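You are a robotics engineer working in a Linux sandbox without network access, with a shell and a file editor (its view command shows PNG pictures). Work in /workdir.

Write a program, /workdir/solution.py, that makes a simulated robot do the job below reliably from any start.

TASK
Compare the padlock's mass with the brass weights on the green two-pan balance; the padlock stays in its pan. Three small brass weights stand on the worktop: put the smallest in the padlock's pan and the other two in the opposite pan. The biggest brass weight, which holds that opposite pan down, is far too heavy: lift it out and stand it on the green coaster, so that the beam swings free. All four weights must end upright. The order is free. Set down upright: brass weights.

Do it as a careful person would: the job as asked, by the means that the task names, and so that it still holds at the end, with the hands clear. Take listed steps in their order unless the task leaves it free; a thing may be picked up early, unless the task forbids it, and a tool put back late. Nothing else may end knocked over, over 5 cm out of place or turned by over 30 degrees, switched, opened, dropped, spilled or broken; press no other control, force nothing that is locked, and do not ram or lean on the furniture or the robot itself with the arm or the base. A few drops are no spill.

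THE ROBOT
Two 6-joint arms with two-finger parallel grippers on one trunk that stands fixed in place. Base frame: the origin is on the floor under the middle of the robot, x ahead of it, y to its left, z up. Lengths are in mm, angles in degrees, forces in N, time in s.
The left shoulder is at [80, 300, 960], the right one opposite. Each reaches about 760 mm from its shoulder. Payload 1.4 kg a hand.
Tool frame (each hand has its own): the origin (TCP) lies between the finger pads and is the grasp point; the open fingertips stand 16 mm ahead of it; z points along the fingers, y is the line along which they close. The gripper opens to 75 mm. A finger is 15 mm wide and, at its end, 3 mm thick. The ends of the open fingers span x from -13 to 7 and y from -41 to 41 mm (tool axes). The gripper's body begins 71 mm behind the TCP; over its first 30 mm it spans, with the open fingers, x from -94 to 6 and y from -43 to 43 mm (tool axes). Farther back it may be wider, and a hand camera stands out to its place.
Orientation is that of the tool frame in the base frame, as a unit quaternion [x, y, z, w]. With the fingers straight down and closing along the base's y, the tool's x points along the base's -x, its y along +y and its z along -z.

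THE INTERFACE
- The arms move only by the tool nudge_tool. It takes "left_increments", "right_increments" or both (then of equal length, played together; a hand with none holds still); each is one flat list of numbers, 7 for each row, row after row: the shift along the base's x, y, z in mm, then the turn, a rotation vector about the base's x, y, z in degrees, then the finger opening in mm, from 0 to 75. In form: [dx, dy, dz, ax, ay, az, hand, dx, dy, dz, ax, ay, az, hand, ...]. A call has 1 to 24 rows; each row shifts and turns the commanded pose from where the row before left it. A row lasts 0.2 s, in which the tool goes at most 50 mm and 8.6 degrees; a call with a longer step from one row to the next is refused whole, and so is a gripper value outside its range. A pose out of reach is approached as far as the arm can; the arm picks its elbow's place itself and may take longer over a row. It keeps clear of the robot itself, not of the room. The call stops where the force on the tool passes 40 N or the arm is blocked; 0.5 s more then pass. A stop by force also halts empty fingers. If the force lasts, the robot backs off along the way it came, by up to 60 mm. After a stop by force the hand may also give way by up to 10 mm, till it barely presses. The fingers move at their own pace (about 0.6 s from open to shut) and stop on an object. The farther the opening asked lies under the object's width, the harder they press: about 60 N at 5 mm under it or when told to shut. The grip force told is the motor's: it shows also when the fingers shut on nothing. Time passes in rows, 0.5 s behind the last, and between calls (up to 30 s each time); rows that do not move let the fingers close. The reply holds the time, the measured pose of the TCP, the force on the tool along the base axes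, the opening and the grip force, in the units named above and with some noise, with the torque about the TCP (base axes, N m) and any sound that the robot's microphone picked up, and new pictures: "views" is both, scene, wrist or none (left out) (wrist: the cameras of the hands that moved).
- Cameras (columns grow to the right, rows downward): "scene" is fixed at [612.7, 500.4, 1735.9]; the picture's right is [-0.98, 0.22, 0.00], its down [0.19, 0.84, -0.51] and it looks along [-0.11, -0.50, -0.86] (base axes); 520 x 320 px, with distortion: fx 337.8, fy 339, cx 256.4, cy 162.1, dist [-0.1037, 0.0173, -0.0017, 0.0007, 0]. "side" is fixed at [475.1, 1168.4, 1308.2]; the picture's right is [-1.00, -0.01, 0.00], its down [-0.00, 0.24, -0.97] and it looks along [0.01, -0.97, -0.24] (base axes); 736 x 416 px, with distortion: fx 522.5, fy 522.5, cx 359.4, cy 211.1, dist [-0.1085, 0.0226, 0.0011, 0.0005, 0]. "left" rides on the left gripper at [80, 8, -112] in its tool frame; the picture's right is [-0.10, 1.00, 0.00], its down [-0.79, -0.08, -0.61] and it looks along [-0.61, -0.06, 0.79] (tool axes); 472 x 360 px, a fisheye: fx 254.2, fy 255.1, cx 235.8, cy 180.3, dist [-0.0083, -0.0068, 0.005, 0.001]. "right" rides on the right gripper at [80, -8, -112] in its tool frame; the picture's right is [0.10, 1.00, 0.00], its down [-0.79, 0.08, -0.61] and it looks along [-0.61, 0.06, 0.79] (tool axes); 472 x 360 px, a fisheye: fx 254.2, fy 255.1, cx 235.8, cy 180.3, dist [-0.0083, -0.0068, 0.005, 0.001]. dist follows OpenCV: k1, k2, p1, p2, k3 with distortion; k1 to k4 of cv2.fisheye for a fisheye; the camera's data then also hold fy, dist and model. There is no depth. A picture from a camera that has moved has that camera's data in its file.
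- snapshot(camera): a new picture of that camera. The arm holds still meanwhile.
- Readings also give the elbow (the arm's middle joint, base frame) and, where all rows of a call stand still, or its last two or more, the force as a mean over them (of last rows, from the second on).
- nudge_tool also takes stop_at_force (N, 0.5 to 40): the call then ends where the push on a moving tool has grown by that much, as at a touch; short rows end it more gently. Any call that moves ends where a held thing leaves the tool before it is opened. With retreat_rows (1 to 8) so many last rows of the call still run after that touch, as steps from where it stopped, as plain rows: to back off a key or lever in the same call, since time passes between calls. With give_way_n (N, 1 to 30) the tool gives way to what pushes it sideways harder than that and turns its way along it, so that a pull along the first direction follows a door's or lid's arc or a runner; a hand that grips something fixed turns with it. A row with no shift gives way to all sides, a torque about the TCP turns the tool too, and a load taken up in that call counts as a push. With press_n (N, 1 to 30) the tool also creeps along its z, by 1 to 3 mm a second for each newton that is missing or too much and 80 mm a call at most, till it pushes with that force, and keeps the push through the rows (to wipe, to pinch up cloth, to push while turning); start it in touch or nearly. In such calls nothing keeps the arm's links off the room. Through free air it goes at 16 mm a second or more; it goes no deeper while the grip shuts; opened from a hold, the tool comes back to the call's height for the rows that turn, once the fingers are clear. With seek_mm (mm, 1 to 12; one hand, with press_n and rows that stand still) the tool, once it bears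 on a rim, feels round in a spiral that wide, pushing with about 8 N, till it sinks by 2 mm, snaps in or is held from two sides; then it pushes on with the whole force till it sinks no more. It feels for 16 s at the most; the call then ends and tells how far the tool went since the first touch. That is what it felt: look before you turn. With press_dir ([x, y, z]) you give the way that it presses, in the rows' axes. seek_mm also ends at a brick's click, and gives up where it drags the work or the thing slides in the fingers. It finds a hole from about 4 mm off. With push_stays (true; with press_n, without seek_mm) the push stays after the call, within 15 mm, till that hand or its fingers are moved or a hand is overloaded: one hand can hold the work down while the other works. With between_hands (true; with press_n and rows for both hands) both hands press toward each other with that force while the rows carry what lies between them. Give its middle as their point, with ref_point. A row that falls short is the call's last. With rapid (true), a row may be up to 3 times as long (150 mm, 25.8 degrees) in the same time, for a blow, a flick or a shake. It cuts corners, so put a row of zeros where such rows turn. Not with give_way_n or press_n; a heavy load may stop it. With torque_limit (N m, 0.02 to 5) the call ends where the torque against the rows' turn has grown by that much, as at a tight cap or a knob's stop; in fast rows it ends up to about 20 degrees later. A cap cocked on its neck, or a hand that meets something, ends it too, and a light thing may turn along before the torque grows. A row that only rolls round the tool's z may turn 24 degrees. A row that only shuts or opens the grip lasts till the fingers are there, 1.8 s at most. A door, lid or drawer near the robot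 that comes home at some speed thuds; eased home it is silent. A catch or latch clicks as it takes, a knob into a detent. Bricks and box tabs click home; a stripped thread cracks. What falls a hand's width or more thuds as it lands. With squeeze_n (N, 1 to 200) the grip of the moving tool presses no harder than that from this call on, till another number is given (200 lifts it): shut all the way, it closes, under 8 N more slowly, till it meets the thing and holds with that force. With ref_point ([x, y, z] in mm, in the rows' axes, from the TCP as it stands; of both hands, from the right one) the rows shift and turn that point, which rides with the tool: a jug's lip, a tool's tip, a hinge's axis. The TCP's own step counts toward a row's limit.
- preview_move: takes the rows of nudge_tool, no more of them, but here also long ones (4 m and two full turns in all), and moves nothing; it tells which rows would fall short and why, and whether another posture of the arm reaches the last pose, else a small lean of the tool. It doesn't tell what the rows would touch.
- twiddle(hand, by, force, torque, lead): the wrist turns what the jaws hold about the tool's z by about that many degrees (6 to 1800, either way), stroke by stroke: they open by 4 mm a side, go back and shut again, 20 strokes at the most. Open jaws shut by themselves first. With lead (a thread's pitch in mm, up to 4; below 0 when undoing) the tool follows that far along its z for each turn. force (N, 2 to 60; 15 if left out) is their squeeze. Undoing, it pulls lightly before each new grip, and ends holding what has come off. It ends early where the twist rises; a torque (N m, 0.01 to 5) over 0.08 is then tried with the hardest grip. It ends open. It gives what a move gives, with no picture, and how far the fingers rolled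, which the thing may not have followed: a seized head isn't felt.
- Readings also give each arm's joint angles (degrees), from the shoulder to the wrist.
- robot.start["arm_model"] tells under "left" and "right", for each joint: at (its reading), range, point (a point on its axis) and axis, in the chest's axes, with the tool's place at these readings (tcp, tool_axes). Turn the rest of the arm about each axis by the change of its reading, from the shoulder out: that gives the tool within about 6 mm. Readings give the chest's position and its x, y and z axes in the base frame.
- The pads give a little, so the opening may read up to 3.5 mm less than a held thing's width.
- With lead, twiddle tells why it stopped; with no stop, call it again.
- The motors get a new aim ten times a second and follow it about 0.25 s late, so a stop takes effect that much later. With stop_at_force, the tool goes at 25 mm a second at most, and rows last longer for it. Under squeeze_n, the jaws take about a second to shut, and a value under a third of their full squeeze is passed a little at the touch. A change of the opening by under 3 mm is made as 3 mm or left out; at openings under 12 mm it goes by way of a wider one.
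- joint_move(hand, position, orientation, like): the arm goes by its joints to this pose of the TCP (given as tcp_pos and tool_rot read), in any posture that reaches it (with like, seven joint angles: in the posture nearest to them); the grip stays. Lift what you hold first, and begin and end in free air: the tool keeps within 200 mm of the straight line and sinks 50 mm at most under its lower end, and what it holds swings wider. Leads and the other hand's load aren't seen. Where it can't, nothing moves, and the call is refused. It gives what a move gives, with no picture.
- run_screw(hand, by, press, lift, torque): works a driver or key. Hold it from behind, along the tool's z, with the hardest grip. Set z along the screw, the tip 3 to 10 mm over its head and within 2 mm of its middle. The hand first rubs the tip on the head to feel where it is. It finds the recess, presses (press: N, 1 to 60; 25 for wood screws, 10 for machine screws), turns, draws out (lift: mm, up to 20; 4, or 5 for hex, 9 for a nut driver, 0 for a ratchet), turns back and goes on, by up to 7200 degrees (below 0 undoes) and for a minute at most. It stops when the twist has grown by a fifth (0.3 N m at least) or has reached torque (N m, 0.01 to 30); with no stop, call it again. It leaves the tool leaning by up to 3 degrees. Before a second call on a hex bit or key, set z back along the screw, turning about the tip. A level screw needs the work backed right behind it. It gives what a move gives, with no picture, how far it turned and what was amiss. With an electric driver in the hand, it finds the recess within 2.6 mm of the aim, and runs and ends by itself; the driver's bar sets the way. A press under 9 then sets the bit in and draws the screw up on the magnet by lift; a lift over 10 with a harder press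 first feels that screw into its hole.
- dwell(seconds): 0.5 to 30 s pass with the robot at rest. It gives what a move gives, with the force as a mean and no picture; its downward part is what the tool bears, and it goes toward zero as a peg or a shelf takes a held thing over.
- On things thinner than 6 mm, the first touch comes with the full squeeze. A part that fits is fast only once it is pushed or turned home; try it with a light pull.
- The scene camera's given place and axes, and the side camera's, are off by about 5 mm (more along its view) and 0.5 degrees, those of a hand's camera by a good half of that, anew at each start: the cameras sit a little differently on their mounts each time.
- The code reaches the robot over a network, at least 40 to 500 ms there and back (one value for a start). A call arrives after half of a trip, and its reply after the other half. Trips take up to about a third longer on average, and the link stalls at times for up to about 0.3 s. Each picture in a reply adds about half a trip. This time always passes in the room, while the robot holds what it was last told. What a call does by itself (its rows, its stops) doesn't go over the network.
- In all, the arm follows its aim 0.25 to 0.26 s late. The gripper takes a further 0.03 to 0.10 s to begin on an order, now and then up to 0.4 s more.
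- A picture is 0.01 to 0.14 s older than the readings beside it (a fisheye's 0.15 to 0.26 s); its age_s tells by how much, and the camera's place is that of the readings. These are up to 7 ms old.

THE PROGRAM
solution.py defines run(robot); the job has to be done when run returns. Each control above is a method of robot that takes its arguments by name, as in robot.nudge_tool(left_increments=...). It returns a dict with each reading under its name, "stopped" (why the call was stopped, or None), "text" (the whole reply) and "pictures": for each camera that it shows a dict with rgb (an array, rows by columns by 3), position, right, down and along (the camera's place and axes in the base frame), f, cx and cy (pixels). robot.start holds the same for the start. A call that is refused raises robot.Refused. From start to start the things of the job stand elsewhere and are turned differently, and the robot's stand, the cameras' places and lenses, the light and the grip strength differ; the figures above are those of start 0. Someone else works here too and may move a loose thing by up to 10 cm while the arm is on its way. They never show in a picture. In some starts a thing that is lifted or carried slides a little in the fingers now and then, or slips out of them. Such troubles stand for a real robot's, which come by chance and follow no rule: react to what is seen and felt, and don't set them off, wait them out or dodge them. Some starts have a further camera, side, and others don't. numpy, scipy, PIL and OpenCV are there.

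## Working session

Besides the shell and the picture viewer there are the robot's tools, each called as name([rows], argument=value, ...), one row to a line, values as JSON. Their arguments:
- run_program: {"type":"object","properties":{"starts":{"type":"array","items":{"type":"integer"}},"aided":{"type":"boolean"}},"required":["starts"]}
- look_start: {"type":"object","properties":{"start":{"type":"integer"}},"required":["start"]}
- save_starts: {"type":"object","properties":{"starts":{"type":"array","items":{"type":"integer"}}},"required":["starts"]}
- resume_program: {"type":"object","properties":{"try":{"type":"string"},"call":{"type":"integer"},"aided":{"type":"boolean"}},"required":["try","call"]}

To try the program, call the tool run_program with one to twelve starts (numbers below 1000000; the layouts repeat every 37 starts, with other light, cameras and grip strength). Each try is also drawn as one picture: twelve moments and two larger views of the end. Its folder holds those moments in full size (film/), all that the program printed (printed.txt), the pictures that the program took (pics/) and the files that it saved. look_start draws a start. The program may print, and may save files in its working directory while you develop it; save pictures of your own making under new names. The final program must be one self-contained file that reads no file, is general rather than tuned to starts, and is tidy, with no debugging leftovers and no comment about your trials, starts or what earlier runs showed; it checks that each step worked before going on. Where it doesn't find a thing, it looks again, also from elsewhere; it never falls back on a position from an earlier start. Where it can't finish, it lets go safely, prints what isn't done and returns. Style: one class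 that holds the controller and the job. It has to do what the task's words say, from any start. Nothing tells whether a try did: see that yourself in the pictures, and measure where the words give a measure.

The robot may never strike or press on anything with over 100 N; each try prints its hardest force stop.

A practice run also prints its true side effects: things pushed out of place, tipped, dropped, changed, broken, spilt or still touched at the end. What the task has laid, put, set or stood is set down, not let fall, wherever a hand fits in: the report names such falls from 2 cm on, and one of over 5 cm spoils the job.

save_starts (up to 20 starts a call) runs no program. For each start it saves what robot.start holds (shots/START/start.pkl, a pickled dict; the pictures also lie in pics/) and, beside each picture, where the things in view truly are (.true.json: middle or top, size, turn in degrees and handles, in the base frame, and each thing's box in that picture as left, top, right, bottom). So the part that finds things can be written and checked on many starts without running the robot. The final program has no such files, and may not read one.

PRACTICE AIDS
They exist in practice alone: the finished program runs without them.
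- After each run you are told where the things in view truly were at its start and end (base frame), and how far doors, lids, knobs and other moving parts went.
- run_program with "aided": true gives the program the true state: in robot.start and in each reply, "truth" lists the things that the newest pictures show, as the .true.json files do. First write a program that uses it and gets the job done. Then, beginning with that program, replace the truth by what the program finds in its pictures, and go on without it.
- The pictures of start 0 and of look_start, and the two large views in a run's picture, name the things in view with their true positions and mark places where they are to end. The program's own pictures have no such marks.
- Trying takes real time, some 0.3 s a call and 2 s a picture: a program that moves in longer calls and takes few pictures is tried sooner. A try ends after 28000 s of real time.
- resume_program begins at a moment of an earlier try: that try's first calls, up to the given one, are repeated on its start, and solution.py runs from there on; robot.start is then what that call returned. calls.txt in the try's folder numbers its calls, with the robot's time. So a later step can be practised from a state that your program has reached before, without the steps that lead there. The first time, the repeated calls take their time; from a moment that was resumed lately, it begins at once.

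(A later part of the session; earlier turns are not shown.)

```bash
cd /workdir && sed -n 420,860p src.py
```

```text
        self.send(hand, [np.zeros(6)], views="wrist")
        return self.new_view(self.reading["pictures"][hand.name], hand)

    def look(self, hand, swinging=False):
        """A picture from a hand that is high enough to see the balance, registered on that."""
        view, sought = self.glance(hand), self.balance is None
        if sought:
            self.find_balance(view)
        view.registered = self.balance is not None and self.register(view, swinging)
        if sought and view.registered:  # with nothing else to go by, the hand is taken to be where it is read
            self.balance[:2] -= hand.shift[:2]
            self.correct(view, np.r_[-hand.shift[:2], 0, 0, 0, 0])
        return view

    def scan_worktop(self, view):
        """Note the weights on the worktop, told apart by their size, and the coaster."""
        pans = [PAN + self.pan(name) for name in PANS]
        others = [piece for weight in self.weights if weight.on in PANS or self.lies(weight)
                  for piece in self.solid(weight, size=weight.size + 6)]
        view = self.masked(view, 1 - self.cover(view, pans + others))
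        self.find_coaster(view)
        sightings = {}
        for blob in self.blobs(view.brass * view.free > .5, 15)[:12]:
            for weight, good, state in self.explain(view, blob):
                if good > sightings.get(weight.grams, [.6])[0]:
                    sightings[weight.grams] = good, weight, state
        for good, weight, state in sightings.values():
            rivals = [other for other in self.weights if other.grams not in sightings
                      and other.on == state["on"] and np.linalg.norm(other.place - state["place"]) < 14]
            if weight.on in (None, "worktop", "coaster") and (good > .8 or not rivals):
                for other in rivals:
                    other.on = None
                vars(weight).update(state)

    def explain(self, view, blob):
        """The weight, if any, that best explains a brass patch, with how well and in what state."""
        middle = self.on_plane(view, blob.mean(0), WORKTOP + 10)[0]
        size = np.sqrt(len(blob)) * np.linalg.norm(middle - self.viewpoint(view)) / view.focal[0]
        middle = self.on_plane(view, blob.mean(0), WORKTOP + .47 * size)[0]
        local = (middle - np.r_[self.balance[:2], 0]) @ turn(self.balance[2] * UP)
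        if not (9 < size < 60 and FRONT_EDGE - 20 < middle[0] < 820) or (abs(local[:2]) < [44, 140]).all():
            return []
        on_coaster = self.coaster is not None and np.linalg.norm(middle[:2] - self.coaster) < COASTER_RADIUS
        support = "coaster" if on_coaster else "worktop"
        foot = np.r_[middle[:2], self.level(support)]
        found = self.fit(view, lambda x: [moved(weight_solid(size + x[2]), foot + [*x[:2], 0])],
                         FIXED, [15, 15, size / 4], view.brass, (4, 3, 2, 1.5, 1.5))
        weight = min(self.weights, key=lambda w: abs(np.log(abs(size + found.x[2]) / w.size)))
        options, good = [], found.good * found.shown
        if abs((size + found.x[2]) / weight.size - 1) < .11:
            options.append((weight, good, dict(on=support, place=foot[:2] + found.x[:2], lean=0)))
        for weight in self.weights:
            if weight.goal and weight.on is None and good < .85 and .7 < size / weight.size < 1.3:
                likeness, state = self.fit_rest([(view, blob)], weight, support)
                options.append((weight, likeness - .1, state))
        return sorted(options, key=lambda option: option[1])[-1:]

    def fit_rest(self, sights, weight, support):
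        """The way of resting that best gives a weight its patch in each view, and how well."""
        best = -np.inf, None
        for lean, bearing in RESTS:
            state, scores = dict(on=support, lean=lean, bearing=bearing, fell=True), []
            height = np.vstack(self.solid(weight, place=np.zeros(2), **state)[:1]).mean(0)[2]
            for view, blob in sights:
                state["place"] = self.on_plane(view, blob.mean(0), height)[0, :2]
                scores.append(self.likeness(view, self.solid(weight, **state), blob))
            if np.mean(scores) > best[0]:
                best = np.mean(scores), state
        return best

    def likeness(self, view, solid, blob):
        """How well a solid's silhouette matches a brass patch, given the patch's middle and area."""
        pieces = [self.project(view, piece) for piece in solid]
        middle, zoom = pieces[0].mean(0), 44 / np.ptp(np.vstack(pieces), axis=0).max()
        canvas = np.zeros((80, 80), np.uint8)
        for piece in pieces:
            cv2.fillConvexPoly(canvas, cv2.convexHull(((piece - middle) * zoom + 40).round().astype(np.int32)), 1)
        inside = np.argwhere(canvas)[:, ::-1]
        scale = np.sqrt(len(blob) / len(inside))
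        spots = (np.indices(canvas.shape).T - inside.mean(0)) * scale + blob.mean(0)
        wrong = (self.sample(view.brass, spots) > .5) != canvas
        return 1 - wrong.sum() / len(inside) - max(0, abs(np.log(scale * zoom)) - .12)

    def patch_near(self, view, point, size):
        """The view with its brass patch of about this size that is nearest to point, if there is one."""
        scale, options = view.focal[0] / np.linalg.norm(point - self.viewpoint(view)), []
        for blob in self.blobs(view.brass * view.free > .5, .4 * (size * scale) ** 2):
            miss = np.linalg.norm(blob.mean(0) - self.project(view, point)) / scale
            if miss < 45 and len(blob) < 2 * (size * scale) ** 2:
                options.append((miss, blob))
        return [(view, blob) for _, blob in sorted(options, key=lambda option: option[0])[:1]]

    def find_coaster(self, view):
        base = self.cover(view, self.balance_solids(self.balance)[0])
        for blob in self.blobs(view.green * view.free * (1 - base) > .5, 250)[:3]:
            points = self.on_plane(view, blob[::3], self.level("coaster"))
            middle, radius = cv2.minEnclosingCircle(points[:, :2].astype(np.float32))
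            if not .7 < radius / COASTER_RADIUS < 1.4:
                continue
            disc = lathe((COASTER_RADIUS, 0), (COASTER_RADIUS, COASTER_HEIGHT)) + [*middle, WORKTOP]
            found = self.fit(view, lambda x: [[disc + x]], FIXED, [20, 20, 3], view.green, (10, 7, 4, 3, 2))
            if found.good > .45:
                self.coaster = middle + found.x[:2]
                return True
        return False

    def find_in_pan(self, view, weight, name):
        """Search the free part of a pan's floor for a standing weight."""
        middle, room = self.pan(name), PAN_FLOOR + 6 - weight.size / 2
        steps = np.arange(-room, room, 1.5)
        shifts = grid(steps, steps, [0])
        taken = self.obstacles(weight)
        taken = taken[(taken[:, 2] > middle[2] + 1) & (taken[:, 2] < middle[2] + PAN_DEPTH)]
        gaps = KDTree(taken[:, :2]).query((middle + shifts)[:, :2])[0]
        shifts = shifts[(np.linalg.norm(shifts, axis=1) < room) & (gaps > weight.size / 2 - 4)]
        if not len(shifts):
            return False
        shift, _ = self.search(view, [moved(weight_solid(weight.size), middle)], view.brass, shifts, loose=.7)
        found = self.fit(view, lambda x: [moved(weight_solid(weight.size), middle + shift + x)],
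                         FIXED, [4, 4, 1], view.brass, (3, 2, 1.5), loose=.6)
        if found.good < .62 - weight.size / 220:
            return False
        vars(weight).update(on=name, place=(middle + shift + found.x)[:2], lean=0, fell=False)
        return True

    def find_padlock(self, view, name):
        """Search inside a pan's rim for the padlock, lying flat and turned any way."""
        inside = cv2.erode(self.cover(view, [PAN_RIM + self.pan(name)]), np.ones((9, 9)))
        view = self.masked(view, inside)
        steps = np.arange(-28, 28.1, 2)
        tries = [(*self.search(view, [moved(PADLOCK, self.pan(name), turn(yaw * UP))], view.brass,
                               grid(steps, steps, [0]), loose=1), yaw)
                 for yaw in np.radians(range(0, 360, 10))]
        shift, score, yaw = max(tries, key=lambda t: t[1])
        if score > .55:
            self.padlock = Record(on=name, place=(self.pan(name) + shift)[:2], yaw=yaw)

    def brassiness(self, view, solid):
        """By how much more a solid's part of the picture is brass than its surroundings."""
        inside = self.cover(view, solid, 0) * view.free
        around = (self.cover(view, solid, 5) - self.cover(view, solid, 1)) * view.free
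        return (view.brass * (inside / (inside.sum() + 1) - around / (around.sum() + 1))).sum()

    def track(self, view, weight):
        """Measure a weight near its noted place: whether it stands there, or None if that is hidden.

        The known height of its support tells the hand's height.
        """
        eye, foot, loose, enough = self.viewpoint(view), self.foot(weight), .3, .45
        solid = self.solid(weight)
        if weight.on in PANS:
            middle, loose, enough = self.pan(weight.on), .6, .33
            wall = self.cover(view, [PAN + middle])
            if eye[2] > middle[2] + PAN_DEPTH:
                wall = wall * (1 - self.cover(view, [PAN_RIM + middle], margin=0))
                wall = wall * self.cover(view, [PAN[PAN @ (foot - eye) < 0] + middle])
            view = self.masked(view, 1 - wall)
        for other in self.weights:
            if other.on == weight.on and np.linalg.norm(self.foot(other) - eye) < np.linalg.norm(foot - eye):
                view = self.masked(view, 1 - self.cover(view, self.solid(other)))
        pixels = self.trace(view, [solid], self.outline(view, [solid]))[1]
        if eye[2] < WORKTOP + 4 or self.sample(view.free, pixels).mean() < .4:
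            return None
        shift, _ = self.search(view, [solid], view.brass, self.across(view, foot, 9, .75), loose)
        found = self.fit(view, lambda x: [moved(solid, shift + x)], FIXED, [6, 6, 6], view.brass,
                         (3, 3, 2, 1.5), loose)
        shift = shift + found.x
        good = max(found.good, self.brassiness(view, moved(solid, shift)) - .25)
        if good < enough or abs(shift[2]) > 8 or np.linalg.norm(shift) > 18:
            return False
        self.correct(view, np.r_[-shift[2] * UP, 0, 0, 0])
        weight.place = weight.place + shift[:2]
        return True

    def measure_hold(self, view):
        """Measure how the held weight sits between the fingers."""
        hand = view.hand
        foot, axes = hand.hold
        solid = weight_solid(hand.held.size)
        own = Record(**{**vars(view), "free": np.ones_like(view.free)})

        def model(x, shift):
            return [moved(moved(solid, foot + x[:3], turn([0, x[3], 0]) @ axes), view.origin + shift, view.axes)]

        steps = np.arange(-12, 12.1, .5)
        shifts = np.outer(steps, view.axes @ axes[:, 2])
        shift, _ = self.search(own, model(np.zeros(4), 0), view.brass, shifts, .4)
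        found = self.fit(own, lambda x: model(x, shift), FIXED, [3, 1, 3, .06], view.brass, (4, 3, 2, 1.5), .5)
        if found.good > .4:
            hand.hold = foot + found.x[:3] + shift @ view.axes, turn([0, found.x[3], 0]) @ axes

    # ------------------------------------------------------------------ the arms

    def read_pose(self, hand):
        return (np.array(self.reading[hand.name + "_tcp_pos"], float),
                Rotation.from_quat(self.reading[hand.name + "_tool_rot"]).as_matrix())

    def pose(self, hand):
        tcp, axes = self.read_pose(hand)
        return tcp + hand.shift, axes @ hand.skew

    def forward(self, hand, angles):
        """The tool's pose as read at these joint angles, and its Jacobian (turns at 200 mm)."""
        arm = self.robot.start["arm_model"][hand.name]
        axes, origin = np.eye(3), np.array(self.robot.start["chest position"], float)
        points, directions = [], []
        for joint, angle in zip(JOINTS, angles):
            point, axis = np.array(arm["point"][joint]), np.array(arm["axis"][joint])
            points.append(axes @ point + origin)
            directions.append(axes @ axis)
            swing = turn(axis * (angle - np.radians(arm["at"][joint])))
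            origin, axes = origin + axes @ (point - swing @ point), axes @ swing
        tcp, directions = axes @ arm["tcp"] + origin, np.array(directions)
        jacobian = np.c_[np.cross(directions, tcp - points), 200 * directions].T
        return tcp, axes @ np.array(arm["tool_axes"]).T, jacobian

    def inverse(self, hand, tcp, axes, angles):
        """Joint angles near the given ones at which this pose is read, or None."""
        for _ in range(16):
            now, now_axes, jacobian = self.forward(hand, angles)
            error = np.r_[tcp - now, 200 * turn_vector(axes @ now_axes.T)]
            if np.linalg.norm(error) < .03:
                return angles
            step = np.linalg.solve(jacobian.T @ jacobian + 4 * np.eye(6), jacobian.T @ error)
            angles = angles + step * min(1, .5 / abs(step).max())
        return None

    def angles(self, hand):
        read = np.radians(self.reading[hand.name + "_joint angles"])[JOINTS]
        exact = self.inverse(hand, *self.read_pose(hand), read)
        return read if exact is None else exact

    def reaches(self, hand, tcp, axes):
        """Whether the arm reaches a pose with some stretch and joint range to spare."""
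        arm = self.robot.start["arm_model"][hand.name]
        low, high = np.radians(arm["range"])[JOINTS].T
        tcp = tcp - hand.shift + 8 * unit(tcp - self.shoulder(hand))
        angles = self.inverse(hand, tcp, axes @ hand.skew.T, np.radians(arm["at"])[JOINTS])
        return angles is not None and bool(((angles > low + .06) & (angles < high - .06)).all())

    def shoulder(self, hand):
        start = self.robot.start
        return np.add(start["chest position"], start["arm_model"][hand.name]["point"][0])

    def radial(self, hand, point):
        return np.degrees(np.arctan2(*(point - self.shoulder(hand))[1::-1]))

    def send(self, hand, steps, **options):
        """Play rows of shifts and turns (radians); make sure that nothing was hit or lost.

        An arm that sags under the big weight may be called blocked; glide deals with that.
        """
        rows = [float(v) for step in steps for v in (*step[:3], *np.degrees(step[3:]), hand.opening)]
        self.reading = self.robot.nudge_tool(**{hand.name + "_increments": rows}, **options)
        weight, stopped = hand.held, self.reading["stopped"]
        hand.command = hand.command + np.sum(steps, axis=0)[:3]
        if stopped:
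            hand.command = self.read_pose(hand)[0]
        if weight and self.reading[hand.name + "_width"] < weight.size - 6:
            hand.held, hand.burden = None, 0.
            vars(weight).update(on=None, place=self.pose(hand)[0][:2], fell=True)
            raise RuntimeError(f"the {weight.grams} g weight slipped out")
        if stopped and not ("blocked" in stopped and weight and weight.grams == 500):
            raise RuntimeError(f"the {hand.name} arm was {stopped}")

    def eases_off(self, hand):
        """An empty hand far behind its command presses on something: ease that, and say so."""
        strain = hand.command - self.read_pose(hand)[0]
        pressing = not hand.held and np.linalg.norm(strain) > 19
        if pressing:
            excess = strain - 9 * unit(strain)
            self.send(hand, [np.r_[-excess / 3, 0, 0, 0]] * 3 + [np.zeros(6)])
        return pressing

    def set_fingers(self, hand, opening):
        hand.opening = float(opening)
        self.send(hand, np.zeros((2, 6)))

    def aim(self, hand, angles, lag, burden):
        """The pose to command for these joint angles, with burden newtons hanging on the tool."""
        sag = self.forward(hand, angles)[2][2] * burden / STIFFNESS
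        return self.forward(hand, angles + lag + sag)[:2]

    def glide(self, hand, route, speed, bearing=True):
        """Eased straight moves through the poses of a route, in one call.

        Each joint's aim leads by its play and its sag.  The first leg takes up or gives off the load.
        """
        burden = hand.held.grams * .00981 if hand.held and bearing else 0.
        poses = [self.read_pose(hand)] * 2 + [(tcp - hand.shift, axes @ hand.skew.T) for tcp, axes in route]
        legs = [(*a, b[0] - a[0], turn_vector(b[1] @ a[1].T)) for a, b in zip(poses, poses[1:])]
        counts = np.array([1.5 * max(np.linalg.norm(shift) / speed, np.linalg.norm(swing) / .1, .01)
                           for _, _, shift, swing in legs])
        counts[0] = 1.2 * abs(burden - hand.burden)
        counts = np.ceil(counts * min(1, (23 - len(legs)) / max(counts.sum(), 1))).astype(int)
        first = angles = self.angles(hand)
        lag, steps, borne = hand.lag, [], hand.burden
        aim = self.aim(hand, angles, lag, borne)
        for (start, start_axes, shift, swing), count in zip(legs, counts):
            for share in (1 - np.cos(np.linspace(0, np.pi, count + 1)[1:])) / 2:
                ahead = self.inverse(hand, start + share * shift, turn(share * swing) @ start_axes, angles)
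                if ahead is None:
                    raise RuntimeError(f"a pose is out of the {hand.name} arm's reach")
                lag, angles = np.clip(lag + 4 * (ahead - angles), -PLAY, PLAY), ahead
                before, aim = aim, self.aim(hand, angles, lag, borne + share * (burden - borne))
                steps.append(np.r_[aim[0] - before[0], turn_vector(aim[1] @ before[1].T)])
            borne = burden
        hand.parked, hand.lag, hand.burden = False, lag, burden
        self.send(hand, steps + [np.zeros(6)] * 2)
        if self.reading["stopped"]:  # the command has lost its lead: the arm sinks, or a support takes the load
            self.send(hand, np.zeros((4, 6)))
            give = (self.forward(hand, angles)[2][2] ** 2 / STIFFNESS).sum()
            hand.burden = np.clip((poses[-1][0] - self.read_pose(hand)[0])[2] / give, 0, burden)
            return False
        got = self.angles(hand)
        rest = np.clip(lag + angles - got, -PLAY, PLAY)
        dragged = (abs(got - first) > np.radians(.15)) & ((got - first) * lag > 0)
        hand.lag = np.where(dragged, np.sign(lag) * np.maximum(abs(lag), abs(rest)), rest)
        return True

    def move(self, hand, tcp, axes, speed=25.):
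        """Go straight to a pose, at speed mm a row at the most."""
        for tolerance in (7, 11, 15):
            if not self.glide(hand, [(tcp, axes)], speed) or np.linalg.norm(self.pose(hand)[0] - tcp) < tolerance:
                return
            if self.eases_off(hand):
                break
        raise RuntimeError(f"the {hand.name} hand doesn't get where it is sent")

    def trim(self, hand, tcp, tolerance):
        """Take out a small position error, mostly by the wrist and by joints that need not reverse.

        Returns False if something is in the way.
        """
        for _ in range(4):
            error = tcp - self.pose(hand)[0]
            if np.linalg.norm(error) < tolerance:
                break
            error = error * min(1, 6 / np.linalg.norm(error))
            full = self.forward(hand, self.angles(hand))[2]
            jacobian, ease = full[:3], np.array([1, .36, .36, 4, 4, 0])
            change = ease * (jacobian.T @ np.linalg.solve(jacobian * ease @ jacobian.T, error))
            ease = ease * np.where(change * hand.lag < 0, .25, 1)
            change = ease * (jacobian.T @ np.linalg.solve(jacobian * ease @ jacobian.T + 100 * np.eye(3), error))
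            lag = np.clip(hand.lag, -FINE_PLAY, FINE_PLAY)
            hand.lag = np.clip(lag + change, -FINE_PLAY, FINE_PLAY)
            step = full @ (change + hand.lag - lag) / [2, 2, 2, 400, 400, 400]
            self.send(hand, [step, step, np.zeros(6)])
            if self.eases_off(hand):
                return False
        return True

    # ------------------------------------------------------------------ planning

    @staticmethod
    def load(hand):
        return moved(weight_solid(hand.held.size), *hand.hold) if hand.held else []

    def obstacles(self, without=None):
        """Points on everything near the work, but for one weight."""
        if self.balance is None:
            return np.zeros((1, 3))
        frame = np.vstack([grid(np.linspace(-44, 44, 9), np.linspace(-140, 140, 25), [27]),
                           grid([-20, 20], [-8, 8], [40, 55, 70]),
                           grid([0, 20], np.linspace(-24, 24, 7), np.linspace(75, 135, 7))])
        clouds = moved([frame], np.r_[self.balance[:2], WORKTOP], turn(self.balance[2] * UP))
        pan = lathe((PAN_RADIUS, PAN_DEPTH), (58, 4), (PAN_FLOOR, -6), count=60)
        clouds += [pan + self.pan(name) for name in PANS]
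        if self.padlock:
            box = grid(np.linspace(-20, 20, 8), np.linspace(-31, 31, 11), [2, 8, 15])
            clouds += moved([box], self.foot(self.padlock), turn(self.padlock.yaw * UP))
        for weight in self.weights:
            if weight is not without and weight.on not in (None, "hand"):
                rings = np.array([(.5, .1), (.5, .45), (.5, .76), (.3, 1.03), (.2, 1.16)]) * weight.size
                clouds += moved([lathe(*rings, count=14)], *self.frame(weight))
        return np.vstack(clouds)

    @staticmethod
    def envelope(hand, width, load=()):
        """The faces of a hand's convex pieces and the corners of its camera, in the tool frame."""
        camera = ball(16) + [85, 8 * hand.side, -118]
        stalk = grid([0, 85], [-5, 5], [-124, -114]) + [0, 6 * hand.side, 0]
        fingers = finger_solid(width, backs=(-9, -29, -61, -96))
        pieces = fingers + [HAND_BODY, camera, stalk] + [piece[::4] for piece in load]
        faces = [np.unique(ConvexHull(piece).equations.round(3), axis=0) for piece in pieces]
        return Record(faces=np.vstack(faces), firsts=np.cumsum([0] + [len(f) for f in faces[:-1]]), camera=camera)

    @staticmethod
    def clearance(envelope, obstacles, poses, too_little=-np.inf):
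        """The least room that a hand has in these poses; below zero it collides."""
        room = 40.
        for tcp, axes in poses:
            if room < too_little:
                break
            local = (obstacles - tcp) @ axes
            local = local[(abs(local - [0, 0, -70]) < [135, 100, 140]).all(1)]
            if len(local):
                beyond = local @ envelope.faces[:, :3].T + envelope.faces[:, 3]
                room = min(room, np.maximum.reduceat(beyond, envelope.firsts, axis=1).min())
            camera = envelope.camera @ axes.T + tcp
            room = min(room, np.maximum(camera[:, 2] - WORKTOP, FRONT_EDGE - 10 - camera[:, 0]).min() - 4)
        return room

    def grip_pose(self, weight, foot, stance, height=0.):
        """The pose whose fingertips' lowest corner lies low on a weight, or height up the ramp."""
        axes, ahead = tool_axes(stance.tilt, stance.azimuth), heading(stance.azimuth)
        beyond = .25 * (weight.size - 13) - max(0, 40 - stance.tilt) / 6
        corner = foot + (2.5 + .3 * (weight.size - 15)) * UP + beyond * ahead
        return corner - axes @ [5.5, 0, 15.7] + self.ramp(stance, height), axes

    def screened(self, weight, foot, azimuth):
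        """Whether another weight hides foot from a hand that comes along azimuth."""
        others = [other for other in self.weights if other is not weight and other.on == "worktop"]
        offsets = [(self.foot(other) - foot) @ turn(np.radians(azimuth) * UP) for other in others]
        return any(-150 < ahead < 0 and abs(aside) < 18 and up == 0 for ahead, aside, up in offsets)

    def stances(self, hand, weight, foot, tilts, gap, rise=0.):
        """For each tilt, the best way to hold a weight at foot, with its merit: mainly the room."""
        obstacles, best = self.obstacles(weight), {}
        empty = self.envelope(hand, weight.size + gap)
        radial = self.radial(hand, foot)
        for tilt in tilts:
            tcp, axes = self.grip_pose(weight, foot, Record(tilt=tilt, azimuth=radial, slope=0))
            if not self.reaches(hand, tcp + rise * UP, axes):
                continue
            body = moved(weight_solid(weight.size)[:1], (foot + 6 * UP - tcp) @ axes, axes.T)
            loaded, to_beat = self.envelope(hand, weight.size, body), -10
            for aside, slope in product((0, -12, 12, -25, 25, -40, 40, -55, 55, -70, 70), (.5, 1.2)):
                stance = Record(tilt=tilt, azimuth=radial + aside, slope=slope)
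                cost = abs(aside) / 18 + slope / 2 + 3 * self.screened(weight, foot, stance.azimuth)
                if self.lies(weight):
                    cost += (abs((stance.azimuth - weight.bearing + 90) % 180 - 90) / 9) ** 2
                if 12 - cost <= to_beat:
                    continue
                ramp = [self.grip_pose(weight, foot, stance, height) for height in (0, 10, 22, 38, 58, 80)]
                room = self.clearance(empty, obstacles, ramp, to_beat + cost)
                if room - cost <= to_beat:
                    continue
                stance.merit = min(room, 12, self.clearance(loaded, obstacles, ramp[1:4])) - cost
                extremes = [ramp[-1][0], ramp[0][0] + rise * UP, ramp[3][0] + rise * UP]
                if stance.merit > to_beat and all(self.reaches(hand, point, ramp[0][1]) for point in extremes):
```

```bash
cd /workdir && sed -n 860,1262p src.py
```

```text
                if stance.merit > to_beat and all(self.reaches(hand, point, ramp[0][1]) for point in extremes):
                    best[tilt], to_beat = stance, stance.merit
        return best

    def spots(self, hand, weight, support):
        """Places to stand a weight on a support, each with a cost."""
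        if support == "coaster":
            return [(0, np.r_[self.coaster, self.level(support)])]
        if support == "worktop":  # where both hands reach; to be righted, where this one reaches best
            places = grid([FRONT_EDGE + 50, FRONT_EDGE + 80], range(-125, 126, 25), [WORKTOP])
            costs = abs(places[:, 1]) / 100
            if weight.lean:
                places = places + [-5, self.shoulder(hand)[1], 0]
            others = [w.place for w in self.weights if w.on == "worktop"] + [self.coaster + [0, 30 * k] for k in (-1, 1)]
            costs += [max(0, 11 - np.linalg.norm(others - place[:2], axis=1).min() / 10) for place in places]
            return [(costs[k], places[k]) for k in np.argsort(costs)[:3]]
        radius = min(27, PAN_FLOOR - 8 - weight.size / 2)
        leave_room = sum(w.goal == support for w in self.undone()) > 1
        bearings = (75, 285, 100, 260) if leave_room else (180, 215, 145, 250, 110, 290, 70)
        facing = -15 * PANS[support]
        return [(k / 4, self.pan(support) + radius * heading(facing + bearing * PANS[support]))
                for k, bearing in enumerate(bearings)]

    def plan_grip(self, hand, weight, tilts):
        return self.stances(hand, weight, self.foot(weight), tilts, GRIP_GAP, self.rise(weight))

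    def plan_setting(self, hand, weight, support, tilts):
        """For each tilt, the best stance and spot at which a hand can stand a weight on a support."""
        best = {}
        for cost, foot in self.spots(hand, weight, support):
            open_tilts = [tilt for tilt in tilts if tilt not in best or best[tilt].merit < 9 - cost]
            for tilt, stance in self.stances(hand, weight, foot, open_tilts, RELEASE_GAP).items():
                stance.merit, stance.place, stance.on = stance.merit - cost, foot[:2], support
                if tilt not in best or stance.merit > best[tilt].merit:
                    best[tilt] = stance
        return best

    def plan(self, weight):
        """The hand, grip and support for a weight's next trip, by way of the worktop if need be."""
        tilts, options = range(40, 81, 4), []
        for hand in self.hands:
            grips = self.plan_grip(hand, weight, tilts)
            for support, detour in ((weight.goal, 0), ("worktop", 7)):
                if not grips or any(option[0] > 10 - detour for option in options):
                    continue
                if support == "worktop" and hand.side * self.goal_side(weight) > 0:
                    continue
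                settings = self.plan_setting(hand, weight, support, tilts)
                for grip, setting in product(grips.values(), settings.values()):
                    lean = abs(setting.tilt - grip.tilt)
                    if lean <= 12:
                        merit = min(grip.merit, setting.merit) + (grip.merit + setting.merit - 24) / 5
                        blind = max(0, grip.tilt - 56) / 4 * (weight.on not in PANS)
                        stale = sum(abs(tilt - grip.tilt) < 6 for tilt in weight.tried)
                        merit -= detour + blind + stale + lean / 8 + grip.tilt / 100
                        options.append((merit, hand, grip, support))
        if not options:
            raise RuntimeError(f"neither hand reaches the {weight.grams} g weight and its place")
        return max(options, key=lambda option: option[0])[1:]

    def plan_righting(self, weight):
        """The hand and grip that can turn a fallen weight farthest toward upright."""
        options = []
        for hand in self.hands:
            for grip in self.plan_grip(hand, weight, range(TILT_RANGE[0], TILT_RANGE[1], 4)).values():
                upright = grip.tilt + weight.lean * np.sign(heading(grip.azimuth) @ heading(weight.bearing))
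                lean = abs(upright - np.clip(upright, *TILT_RANGE))
                blind = max(0, grip.tilt - 56) / 4
                stale = sum(abs(tilt - grip.tilt) < 6 for tilt in weight.tried)
                options.append((grip.merit - blind - stale - np.clip(lean, 24, 44) / 2, hand, grip, "worktop"))
        if not options:
            raise RuntimeError(f"neither hand can pick up the fallen {weight.grams} g weight")
        return max(options, key=lambda option: option[0])[1:]

    def goal_side(self, weight):
        return PANS.get(weight.goal) or np.sign(self.coaster[1])

    def rise(self, weight):
        """How far a weight has to go straight up; a pan follows it to its upper stop."""
        follows = PAN_LEVEL + PAN_TRAVEL - self.level(weight.on) if weight.on in PANS else 0
        return 6 + follows

    def drawn_back(self, hand, tcp):
        """A point clear of the balance but still over the worktop, on the way from tcp to the shoulder."""
        ahead = (tcp - self.shoulder(hand)) * [1, 1, 0]
        return tcp - ahead * max(0, tcp[0] - FRONT_EDGE - 32) / ahead[0]

    @staticmethod
    def ramp(stance, height, place=None):
        """The offset at height up a stance's ramp; a load to or from place stays over the worktop."""
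        slope = stance.slope if place is None else np.clip((place[0] - FRONT_EDGE - 30) / RAMP[0], 0, stance.slope)
        return height * (UP - slope * heading(stance.azimuth))

    def travel(self, hand, tcp, axes):
        """Go to a pose, drawing back from the balance on the way where that is needed."""
        start = self.pose(hand)
        height = max(start[0][2], tcp[2])
        backs = []
        for point, frame in (start, (tcp, axes)):
            backs.append((np.r_[self.drawn_back(hand, point)[:2], height], frame))
        envelope = self.envelope(hand, max(hand.opening, self.reading[hand.name + "_width"]), self.load(hand))
        obstacles, best = self.obstacles(), None
        for stops in ([], backs[:1], backs[1:], backs):
            route = [start, *stops, (tcp, axes)]
            poses = [(a + share * (b - a), turn(share * turn_vector(b_axes @ a_axes.T)) @ a_axes)
                     for (a, a_axes), (b, b_axes) in zip(route, route[1:]) for share in np.linspace(.1, 1, 10)]
            room = min(self.clearance(envelope, obstacles, poses), 25) - 2 * len(stops)
            if (best is None or room > best[0]) and all(self.reaches(hand, *pose) for pose in poses[4:-1:5]):
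                best = room, route
        if best is None:
            raise RuntimeError(f"the {hand.name} hand has no way to its next pose")
        for pose in best[1][1:]:
            self.move(hand, *pose, speed=20 if hand.held else 30)

    # ------------------------------------------------------------------ the job

    def park(self, hand):
        if not hand.parked:
            self.travel(hand, np.array([370., 350 * hand.side, 1050]), tool_axes(35, 8 * hand.side))
            hand.parked = True

    def take_turn(self, hand):
        for other in self.hands:
            if other is not hand:
                self.park(other)

    def missing(self, weights):
        """What is still to be found in order to move these weights safely."""
        names = [name for name in ("balance", "coaster", "padlock") if getattr(self, name) is None]
        return names + [f"{weight.grams} g weight" for weight in self.weights
                        if weight.on is None and (weight in weights or weight.grams == 500)]

    def look_from(self, hand, lookout):
        """Take a registered picture from a lookout, or from as near to it as the arm reaches."""
        x, y, z, tilt, azimuth = lookout
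        tcp, axes = np.array([x, y * hand.side, z], float), tool_axes(tilt, azimuth * hand.side)
        lower = (tcp - step * np.array([1, 0, 1]) for step in range(0, 50, 8))
        self.travel(hand, next((point for point in lower if self.reaches(hand, point, axes)), tcp), axes)
        hand.registered = False
        return self.look(hand, swinging=tilt > 40)

    def survey(self, weights):
        """Look over the worktop with both hands, and from further places while something is missing."""
        for lookouts in LOOKOUTS:
            for hand in self.hands:
                self.take_turn(hand)
                views = [self.look_from(hand, lookout) for lookout in lookouts]
                for view in views:
                    if view.registered:
                        hand.surveyed = True
                        self.scan_worktop(view)
                if views[0].registered:
                    self.scan_pan(views[0], hand.name + " pan")
                first = lookouts is LOOKOUTS[0] and hand is self.hands[0]
                if not self.missing(self.weights if first else weights) and all(h.surveyed for h in self.hands):
                    return
            if not any(hand.registered for hand in self.hands):
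                self.balance = self.padlock = None
        raise RuntimeError("not found: " + ", ".join(self.missing(weights) or ["the balance from both hands"]))

    def scan_pan(self, view, name):
        """Seek in a pan what may be there: at first, the big weight if it is down, else the padlock."""
        if self.padlock is None and self.level(name) > PAN_LEVEL:
            self.find_padlock(view, name)
        for weight in self.weights:
            if weight.place is None:
                near = self.level(name) < PAN_LEVEL
            else:
                near = np.linalg.norm(weight.place - self.pan(name)[:2]) < 2 * PAN_RADIUS
            if weight.on is None and weight.aloft and near:
                self.find_in_pan(view, weight, name)

    def examine(self, weight):
        """Tell from two close views how a weight that fell has come to rest."""
        foot = self.foot(weight)
        hand = min(self.hands, key=lambda h: np.linalg.norm(foot - self.shoulder(h)))
        self.take_turn(hand)
        self.set_fingers(hand, 75)
        sights = []
        for aside, height in ((-28, 80), (28, 110)):
            axes = tool_axes(40, self.radial(hand, foot) + aside)
            self.travel(hand, self.drawn_back(hand, foot + height * UP), axes)
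            sights += self.patch_near(self.look(hand), foot + weight.size / 2 * UP, weight.size)
        likeness, state = self.fit_rest(sights, weight, weight.on) if sights else (0, None)
        if likeness < .65:
            weight.on = None
            raise RuntimeError(f"it isn't clear how the {weight.grams} g weight has landed")
        vars(weight).update(state, fell=False)

    def sight(self, hand, weight, high):
        """Look at the weight to be picked up; if it is gone from its place, see where it went."""
        view, noted = self.look(hand) if high else self.glance(hand), weight.place
        if high and view.registered and weight.on not in PANS:
            self.scan_worktop(view)
        if weight.on and np.linalg.norm(weight.place - noted) < 20 and self.track(view, weight) is not False:
            return
        if weight.on in PANS:
            found = self.find_in_pan(view, weight, weight.on)
        else:
            found = weight.on and np.linalg.norm(weight.place - noted) >= 20
        if not found:
            weight.on = None
        raise RuntimeError(f"the {weight.grams} g weight is not where it was")

    def approach(self, hand, weight, stance):
        """Bring the open fingers round a weight, looking at it on the way."""
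        self.take_turn(hand)
        self.set_fingers(hand, weight.size + GRIP_GAP)
        self.travel(hand, *self.grip_pose(weight, self.foot(weight), stance, RAMP[0]))
        self.sight(hand, weight, high=True)
        stance = self.plan_grip(hand, weight, [stance.tilt]).get(stance.tilt, stance)
        hand.way_out = stance
        for height in RAMP[1:-1]:
            self.move(hand, *self.grip_pose(weight, self.foot(weight), stance, height), speed=15)
            self.sight(hand, weight, high=False)
        self.move(hand, *self.grip_pose(weight, self.foot(weight), stance, 2), speed=8)
        spare = 0.
        for tolerance in (1, 1, 1.5, 2.5):
            self.sight(hand, weight, high=False)
            target = self.grip_pose(weight, self.foot(weight), stance)[0] + spare * UP
            error = (self.pose(hand)[0] - target) @ turn(np.radians(stance.azimuth) * UP)
            if np.linalg.norm(error / [2.5, 2, 1.6]) < tolerance * weight.size ** .5 / 4:
                return
            if not self.trim(hand, target, 1.2):  # the fingertips are down on the support
                spare = np.clip(spare + (self.pose(hand)[0] - target)[2], 0, 4)
        raise RuntimeError(f"the fingers don't get round the {weight.grams} g weight")

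    def lift(self, hand, weight):
        """Grip the weight between the open fingers and take it up and clear of the balance."""
        foot, rise, in_pan = self.foot(weight), self.rise(weight), weight.on in PANS
        self.set_fingers(hand, 0)
        if not -4.2 < self.reading[hand.name + "_width"] - weight.size < (.3 * weight.size if weight.lean else 1.5):
            weight.on = None
            self.set_fingers(hand, weight.size + GRIP_GAP)
            raise RuntimeError(f"the fingers didn't close on the {weight.grams} g weight")
        tcp, axes = self.pose(hand)
        azimuth = hand.way_out.azimuth
        weight.bearing = azimuth + 180 * (heading(azimuth) @ heading(weight.bearing) < 0)
        base, weight_axes = self.frame(weight)
        hand.hold = (base - tcp) @ axes * [1, 0, 1], axes.T @ weight_axes
        hand.held, weight.on, weight.aloft = weight, "hand", True
        raised = tcp + (rise + 4) * UP
        route = [raised, raised + self.ramp(hand.way_out, RAMP[1], foot)]
        route += [self.drawn_back(hand, route[1])] * in_pan
        self.move(hand, raised, axes, speed=5)
        self.glide(hand, [(point, axes) for point in route], speed=18 if in_pan else 12)
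        hand.way_out = None

    def withdraw(self, hand, height):
        """Back out along the ramp on which the hand came in."""
        tcp, axes = self.pose(hand)
        stance, hand.way_out = hand.way_out, None
        self.move(hand, tcp + self.ramp(stance, height, tcp if hand.held else None), axes, speed=12)

    def setting_pose(self, hand, stance, height):
        """The pose that brings the held weight's lowest point to its spot, or height up the ramp."""
        axes, (foot, _) = tool_axes(stance.tilt, stance.azimuth), hand.hold
        lowest = (np.vstack(self.load(hand)) @ axes[2]).min()
        tcp = np.r_[stance.place - (axes @ foot)[:2], self.level(stance.on) - lowest]
        return tcp + self.ramp(stance, height, stance.place), axes

    def choose_setting(self, hand, support):
        """The stance that sets the held weight down most safely and nearly upright."""
        up = hand.hold[1][:, 2]
        upright = np.clip((np.degrees(np.arctan2(-up[0], -up[2])) + 130) % 360 - 130, *TILT_RANGE)
        tilts = np.unique(np.clip(upright + np.array([0, 4, -4, 8, -8, 12, 16, 20]), *TILT_RANGE))
        settings = self.plan_setting(hand, hand.held, support, tilts)
        if not settings:
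            raise RuntimeError(f"the {hand.name} hand can't set the weight on the {support}")
        return max(settings.values(), key=lambda s: s.merit - abs(s.tilt - upright) / 6)

    def put(self, hand, support):
        weight = hand.held
        self.measure_hold(self.look(hand, True) if self.pose(hand)[0][2] > PAN_LEVEL else self.glance(hand))
        stance = self.choose_setting(hand, support)
        for _ in range(4):
            self.travel(hand, *self.setting_pose(hand, stance, RAMP[0]))
            view, noted = self.look(hand, swinging=support in PANS), stance.place
            self.measure_hold(view)
            if view.registered:
                self.scan_worktop(view)
            stance = self.choose_setting(hand, support)
            if np.linalg.norm(stance.place - noted) < 20 and (view.registered or support not in PANS):
                break
        else:
            raise RuntimeError(f"no clear sight of the {support}")
        hand.way_out = stance
        self.move(hand, *self.setting_pose(hand, stance, RAMP[1]), speed=15)
        self.measure_hold(self.look(hand) if support in PANS else self.glance(hand))
        target, axes = self.setting_pose(hand, stance, 0)
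        self.move(hand, target + 11 * UP, axes, speed=10)
        if support in PANS:
            self.trim(hand, target + 10 * UP, 2.5)
        self.lower(hand, target, axes, support)
        tcp, axes = self.pose(hand)
        weight.on, weight.place = support, (tcp + axes @ hand.hold[0])[:2]
        hand.held, hand.burden = None, 0.
        self.set_fingers(hand, max(weight.size, self.reading[hand.name + "_width"]) + RELEASE_GAP)
        self.move(hand, self.pose(hand)[0] + 10 * UP, axes, speed=6)
        if weight.lean:  # it is left to settle, and is then examined
            weight.fell = True
            return self.withdraw(hand, RAMP[0])
        for height in (RAMP[1], 16, 16):
            hand.way_out = stance
            self.withdraw(hand, height)
            if self.track(self.look(hand, True) if support in PANS else self.glance(hand), weight):
                return
        weight.on = None
        raise RuntimeError(f"the {weight.grams} g weight doesn't stand where it was put")

    def lower(self, hand, target, axes, support):
        """Ease the held weight down until a firm support stops it, or a raised pan gives a little."""
        yields = support in PANS and self.level(support) > PAN_LEVEL - PAN_TRAVEL + 5
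        self.glide(hand, [(target + UP, axes)], speed=4)
        if not yields:
            self.glide(hand, [], speed=4, bearing=False)
        behind = 0.
        for _ in range(10):
            height = self.pose(hand)[0][2]
            if behind > 5 or height < target[2] - (2 if yields else 12):
                return
            self.send(hand, [np.r_[-1.5 * UP, 0, 0, 0]] * 2 + [np.zeros(6)])
            behind = max(0, behind + 3 - 1.3 * (height - self.pose(hand)[0][2]))

    def recover(self):
        """Bring the hands clear after a failed step, standing a held weight on the worktop first."""
        for hand in self.hands:
            if hand.way_out:
                self.withdraw(hand, 70)
            if hand.held:
                self.put(hand, "worktop")

    def prepare(self):
        for hand in self.hands:
            tcp, _ = self.pose(hand)
            self.move(hand, np.r_[tcp[:2], WORKTOP + 75], tool_axes(15, 0))
        for name in ("scene", "side"):
            if self.balance is None and name in self.robot.start["pictures"]:
                self.find_balance(self.new_view(self.robot.start["pictures"][name]))

    def undone(self):
        return [weight for weight in self.weights
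                if weight.on is None or weight.on != weight.goal or weight.lean or weight.fell]

    def carry(self, weight):
        """Take a weight to its place, or as far toward it as one hand can."""
        self.recover()
        if self.missing([weight]):
            self.survey([weight])
        opposite, = set(PANS) - {self.padlock.on}
        for each in self.weights:
            each.goal = {500: "coaster", 20: self.padlock.on}.get(each.grams, opposite)
        if weight.fell:
            self.examine(weight)
        if weight.on != weight.goal or weight.lean:
            hand, grip, support = self.plan_righting(weight) if weight.lean else self.plan(weight)
            weight.tried.append(grip.tilt)
            self.approach(hand, weight, grip)
            weight.tried.pop()
            self.lift(hand, weight)
            self.put(hand, support)

    def attempt(self, step, *arguments):
        try:
            step(*arguments)
        except (RuntimeError, self.robot.Refused) as trouble:
            print(f"Trouble: {trouble}.")
            return False
        return True

    def inspect(self):
        """Look over the finished work: a level beam vouches for the pans, else each weight must be seen."""
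        unseen = list(self.weights)
        for hand in self.hands:
            self.take_turn(hand)
            for lookout in LOOKOUTS[0]:
                view = self.look_from(hand, lookout)
                if view.registered:
                    level = abs(self.balance[3]) < PAN_TRAVEL / 2
                    self.scan_worktop(view)
                    unseen = [weight for weight in unseen if weight.on
                              and not (level and weight.on in PANS or self.track(view, weight))]
                if not unseen:
                    return
        for weight in unseen:
            weight.on = None

    def run(self):
        self.attempt(self.prepare)
        while any(weight.turns < 12 for weight in self.undone()):
            weight = min(self.undone(), key=lambda w: w.turns // 4)
            weight.turns += 1
            if self.attempt(self.carry, weight) and not self.undone():
                self.attempt(self.inspect)
        self.attempt(self.recover)
        for hand in self.hands:
            self.attempt(self.park, hand)
        for weight in self.undone():
            print(f"Not done: the {weight.grams} g weight is not seen standing in its place.")


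def run(robot):
    Weighing(robot).run()
```

```bash
cd /workdir && cat dev/sub.py dev/off4.py dev/exp_tip.py dev/rt.sh && cat dev/hook.py
```

```text
def sub(*pairs,fn='/workdir/src.py'):
    s=open(fn).read()
    for a,b in zip(pairs[::2],pairs[1::2]):
        assert s.count(a)==1,(s.count(a),a)
        s=s.replace(a,b)
    open(fn,'w').write(s)
def method(name,text,fn='/workdir/src.py'):
    import re
    s=open(fn).read()
    m=re.search(r'(    @staticmethod\n)?    def '+name+r'\(.*?\n(?=\n    (def|@static|# ---)|\n\ndef )',s,re.S)
    open(fn,'w').write(s[:m.start()]+text.strip('\n')+'\n'+s[m.end():])
import sys,pickle,json,glob,time,numpy as np
sys.path.insert(0,'.');from src import *
np.set_printoptions(precision=0,suppress=True,linewidth=170)
class R: pass
for s in map(int,sys.argv[1:]) if sys.argv[1:] else range(37):
    r=R();r.start=pickle.load(open(f'shots/{s}/start.pkl','rb'));j=Weighing(r);T={};t0=time.time()
    for f in glob.glob(f'shots/{s}/pics/*.true.json'):
        for t in json.load(open(f))['things']:
            if 'size' in t and 'centre' in t: T[t['name']]=np.array(t['centre'][:2])
    j.balance=np.r_[T['two-pan balance'],0,16];j.coaster=T['green coaster'];j.padlock=Record(on='left pan',place=j.pan('left pan')[:2]+[15,-3],yaw=0)
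    for w in j.weights:
        w.place=T.get(f'{w.grams} g brass weight');w.on='worktop' if w.grams<500 else 'right pan';w.goal={500:'coaster',20:'left pan'}.get(w.grams,'right pan')
    o=str(s)
    for k in range(8):
        if not j.undone():break
        w=j.undone()[0]
        try:
            h,g,sup=j.plan(w)
            tcp,axes=j.grip_pose(w,j.foot(w),g);h.hold=(j.foot(w)-tcp)@axes,axes.T;h.held=w;w.on='hand';j.balance[3]=-16
            st=j.choose_setting(h,sup);h.held=None;w.on=sup;w.place=st.place
            o+=f' |{w.grams}{h.name[0]} t{g.tilt} m{g.merit:.0f}>{sup[0]} t{st.tilt:.0f} m{st.merit:.0f}'
        except RuntimeError as e: o+=str(e);break
    print(o,f'{time.time()-t0:.0f}s')


def experiment(s):
    rng = np.random.default_rng(int(abs(s.reading['left_tcp_pos'][0] * 1000 + s.reading['right_tcp_pos'][1] * 77)))
    s.attempt(s.prepare); s.survey(s.weights)
    for w in s.weights: w.goal = "worktop"
    def right(w):
        s.recover()
        if w.on is None: s.survey([w])
        if w.fell: s.examine(w)
        if w.lean:
            hand, grip, support = s.plan_righting(w); w.tried.append(grip.tilt)
            s.approach(hand, w, grip); w.tried.pop(); s.lift(hand, w); s.put(hand, support)
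    for cycle, w in enumerate([s.weights[k] for k in (2, 1, 3, 2)]):
        try:
            s.recover()
            if w.on is None: s.survey([w])
            if w.lean: continue
            hand = s.hands[int(w.place[1] < s.balance[1])]
            grips = s.plan_grip(hand, w, [44, 48, 52]); g = max(grips.values(), key=lambda g: g.merit)
            s.approach(hand, w, g); s.lift(hand, w)
            for _ in range(199):
                place = np.array([rng.uniform(545, 575), rng.uniform(-330, -20) if hand.side < 0 else rng.uniform(-20, 100), 936])
                axes = tool_axes(rng.uniform(35, 75), s.radial(hand, place) + rng.uniform(-30, 30)) @ turn([0, 0, rng.choice([-1, 1]) * rng.uniform(1.2, 1.6)])
                if all(np.linalg.norm(o.place - place[:2]) > 95 for o in s.weights if o.on == 'worktop') and np.linalg.norm(s.coaster - place[:2]) > 100 and s.reaches(hand, place + 40 * UP, axes): break
            s.travel(hand, place + [-20, 0, 45], axes)
            s.move(hand, place, axes, speed=10)
            hand.held, hand.burden = None, 0.; vars(w).update(on=None, place=place[:2], fell=True)
            s.set_fingers(hand, w.size + 14); s.move(hand, place + [-30, 0, 60], axes)
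        except (RuntimeError, ValueError) as e: print('setup', e); continue
        for k in range(6):
            if s.attempt(right, w) and not w.lean and not w.fell: print(cycle, w.grams, 'stands after', k); break
# rt.sh RUN : step summary with the truth
awk '/glance #/{g=$0} /^ *examine \[|^ *plan|^ *!! (approach|lift|put|examine|survey)|EASED|^ *lower|^lift/{t=g; sub(/.*glance /,"",t); sub(/ [lr] T /," ",t); sub(/ 500:.*/,"",t); s=$0; sub(/ bal\[.*/,"",s); print NR, s, " |", t}' /workdir/runs/$1/log.txt | sed 's/RuntimeError//; s/  */ /g' | cut -c1-215


# ---- dev hook
import pickle, copy, sys, time, traceback
def run(robot):
    np.set_printoptions(precision=1, suppress=True, linewidth=200)
    out = open('log.txt', 'w'); looks = []; sends = []; depth = [0]; goods = []
    def log(*a): out.write(' ' * depth[0] + ' '.join(str(x) for x in a).replace('  ', ' ').replace('[ ', '[') + '\n'); out.flush()
    def tr(s):
        T = {}
        for q in s.reading.get('truth', []) or []:
            if 'size' in q and 'weight' in q['name']: T[q['name'].split()[0]] = (*q['centre'][:2], q['foot_top_z'][0], q['tilt'])
        return ' '.join(f"{k}:{','.join(str(int(x)) for x in v)}" for k, v in T.items())
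    def wrap(name, after=None, before=None):
        f = getattr(Weighing, name)
        def g(s, *a, **k):
            if before: log(name, before(s, *a, **k)); depth[0] += 1
            n = len(goods)
            try: r = f(s, *a, **k)
            except Exception as e:
                if before: log('!!', name, repr(e))
                raise
            finally:
                if before: depth[0] -= 1
            if after: log(name, after(s, r, goods[n:], *a, **k))
            return r
        setattr(Weighing, name, g)
    f0 = Weighing.fit
    def fit(s, *a, **k):
        r = f0(s, *a, **k); goods.append(round(float(r.good), 2)); return r
    Weighing.fit = fit
    s0 = Weighing.send; N = [0]
    def send(s, hand, steps, **o):
        N[0] += 1
        try: s0(s, hand, steps, **o)
        finally:
            r = s.reading; sends.append((N[0], hand.name, np.array(steps), {k: v for k, v in r.items() if k not in ('pictures', 'truth')}, hand.held and hand.held.grams, hand.burden, hand.lag.copy(), sys._getframe(1).f_code.co_name))
            if o.get('views'): looks.append((N[0], hand.name, r, copy.deepcopy({k: v for k, v in vars(s).items() if k not in ('robot', 'reading')})))
            else: log(f"#{N[0]} {r['t']:.0f}s", sys._getframe(1).f_code.co_name, hand.name[0], len(steps), s.pose(hand)[0], 'w', r[hand.name + '_width'], 'f', np.array(r[hand.name + '_force']).round(), r['stopped'] or '', r['text'].partition('sound')[2][:60])
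    Weighing.send = send
    st = lambda x: x and f"t{x.tilt:.0f} az{x.azimuth:.0f} sl{x.slope} m{x.merit:.1f}"
    W = lambda s: ' '.join(f"{w.grams}:{w.on}{w.place if w.on else ''}" for w in s.weights)
    wrap('glance', lambda s, r, g, h: f"#{N[0]} {h.name[0]} T {tr(s)}")
    wrap('look', lambda s, r, g, h, *a, **k: f"#{N[0]} {h.name[0]} {r.registered} {max(g or [0])}/{len(g)} sh{h.shift} sk{np.degrees(turn_vector(h.skew))} sw{s.balance[3] if s.balance is not None else 0:.1f}")
    wrap('scan_worktop', lambda s, r, g, v: f"{g} {W(s)} c{s.coaster}")
    wrap('track', lambda s, r, g, v, w: f"{r} {g} {w.grams} {w.place} shz{v.hand.shift[2]:.1f}")
    wrap('find_in_pan', lambda s, r, g, v, w, n: f"{r} {g} {w.grams} {w.place}")
    wrap('measure_hold', lambda s, r, g, v: f"{g} {v.hand.hold[0]} up{np.degrees(np.arctan2(-v.hand.hold[1][0,2],-v.hand.hold[1][2,2])):.1f}")
    wrap('plan', lambda s, r, g, w: f"{w.grams} {r[0].name} {st(r[1])} {r[2]} bal{s.balance}")
    wrap('choose_setting', lambda s, r, g, *a: f"{st(r)} {r.place}")
    wrap('approach', None, lambda s, h, w, x: f"{h.name} {w.grams}")
    wrap('lift', None, lambda s, h, w: f"{h.name} {w.grams}")
    wrap('inspect', None, lambda s: '')
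    wrap('examine', lambda s, r, g, w: f"{g[-12:]} {w.place} lean{w.lean} b{w.bearing}", lambda s, w: w.grams)
    wrap('plan_righting', lambda s, r, g, w: f"{w.grams} {r[0].name} {st(r[1])}")
    e0 = Weighing.eases_off
    def eo(s, h):
        d = h.command - s.read_pose(h)[0]; r = e0(s, h)
        if r: log('EASED', d)
        return r
    Weighing.eases_off = eo
    wrap('put', None, lambda s, h, x: f"{h.name} {x}")
    wrap('lower', None, lambda s, h, t, *a: f"{t}")
    wrap('survey', None, lambda s, w: w[0].grams)
    wrap('trim', None, lambda s, h, t, *a: f"{t}")
    wrap('move', None, lambda s, h, t, *a, **k: f"{t}")
    try: globals().get('experiment', Weighing.run)(Weighing(robot))
    except Exception: log(traceback.format_exc()); raise
    finally: pickle.dump((robot.start, looks), open('log.pkl', 'wb')); pickle.dump((robot.start['arm_model'], robot.start['chest position'], sends), open('sends.pkl', 'wb'))
```

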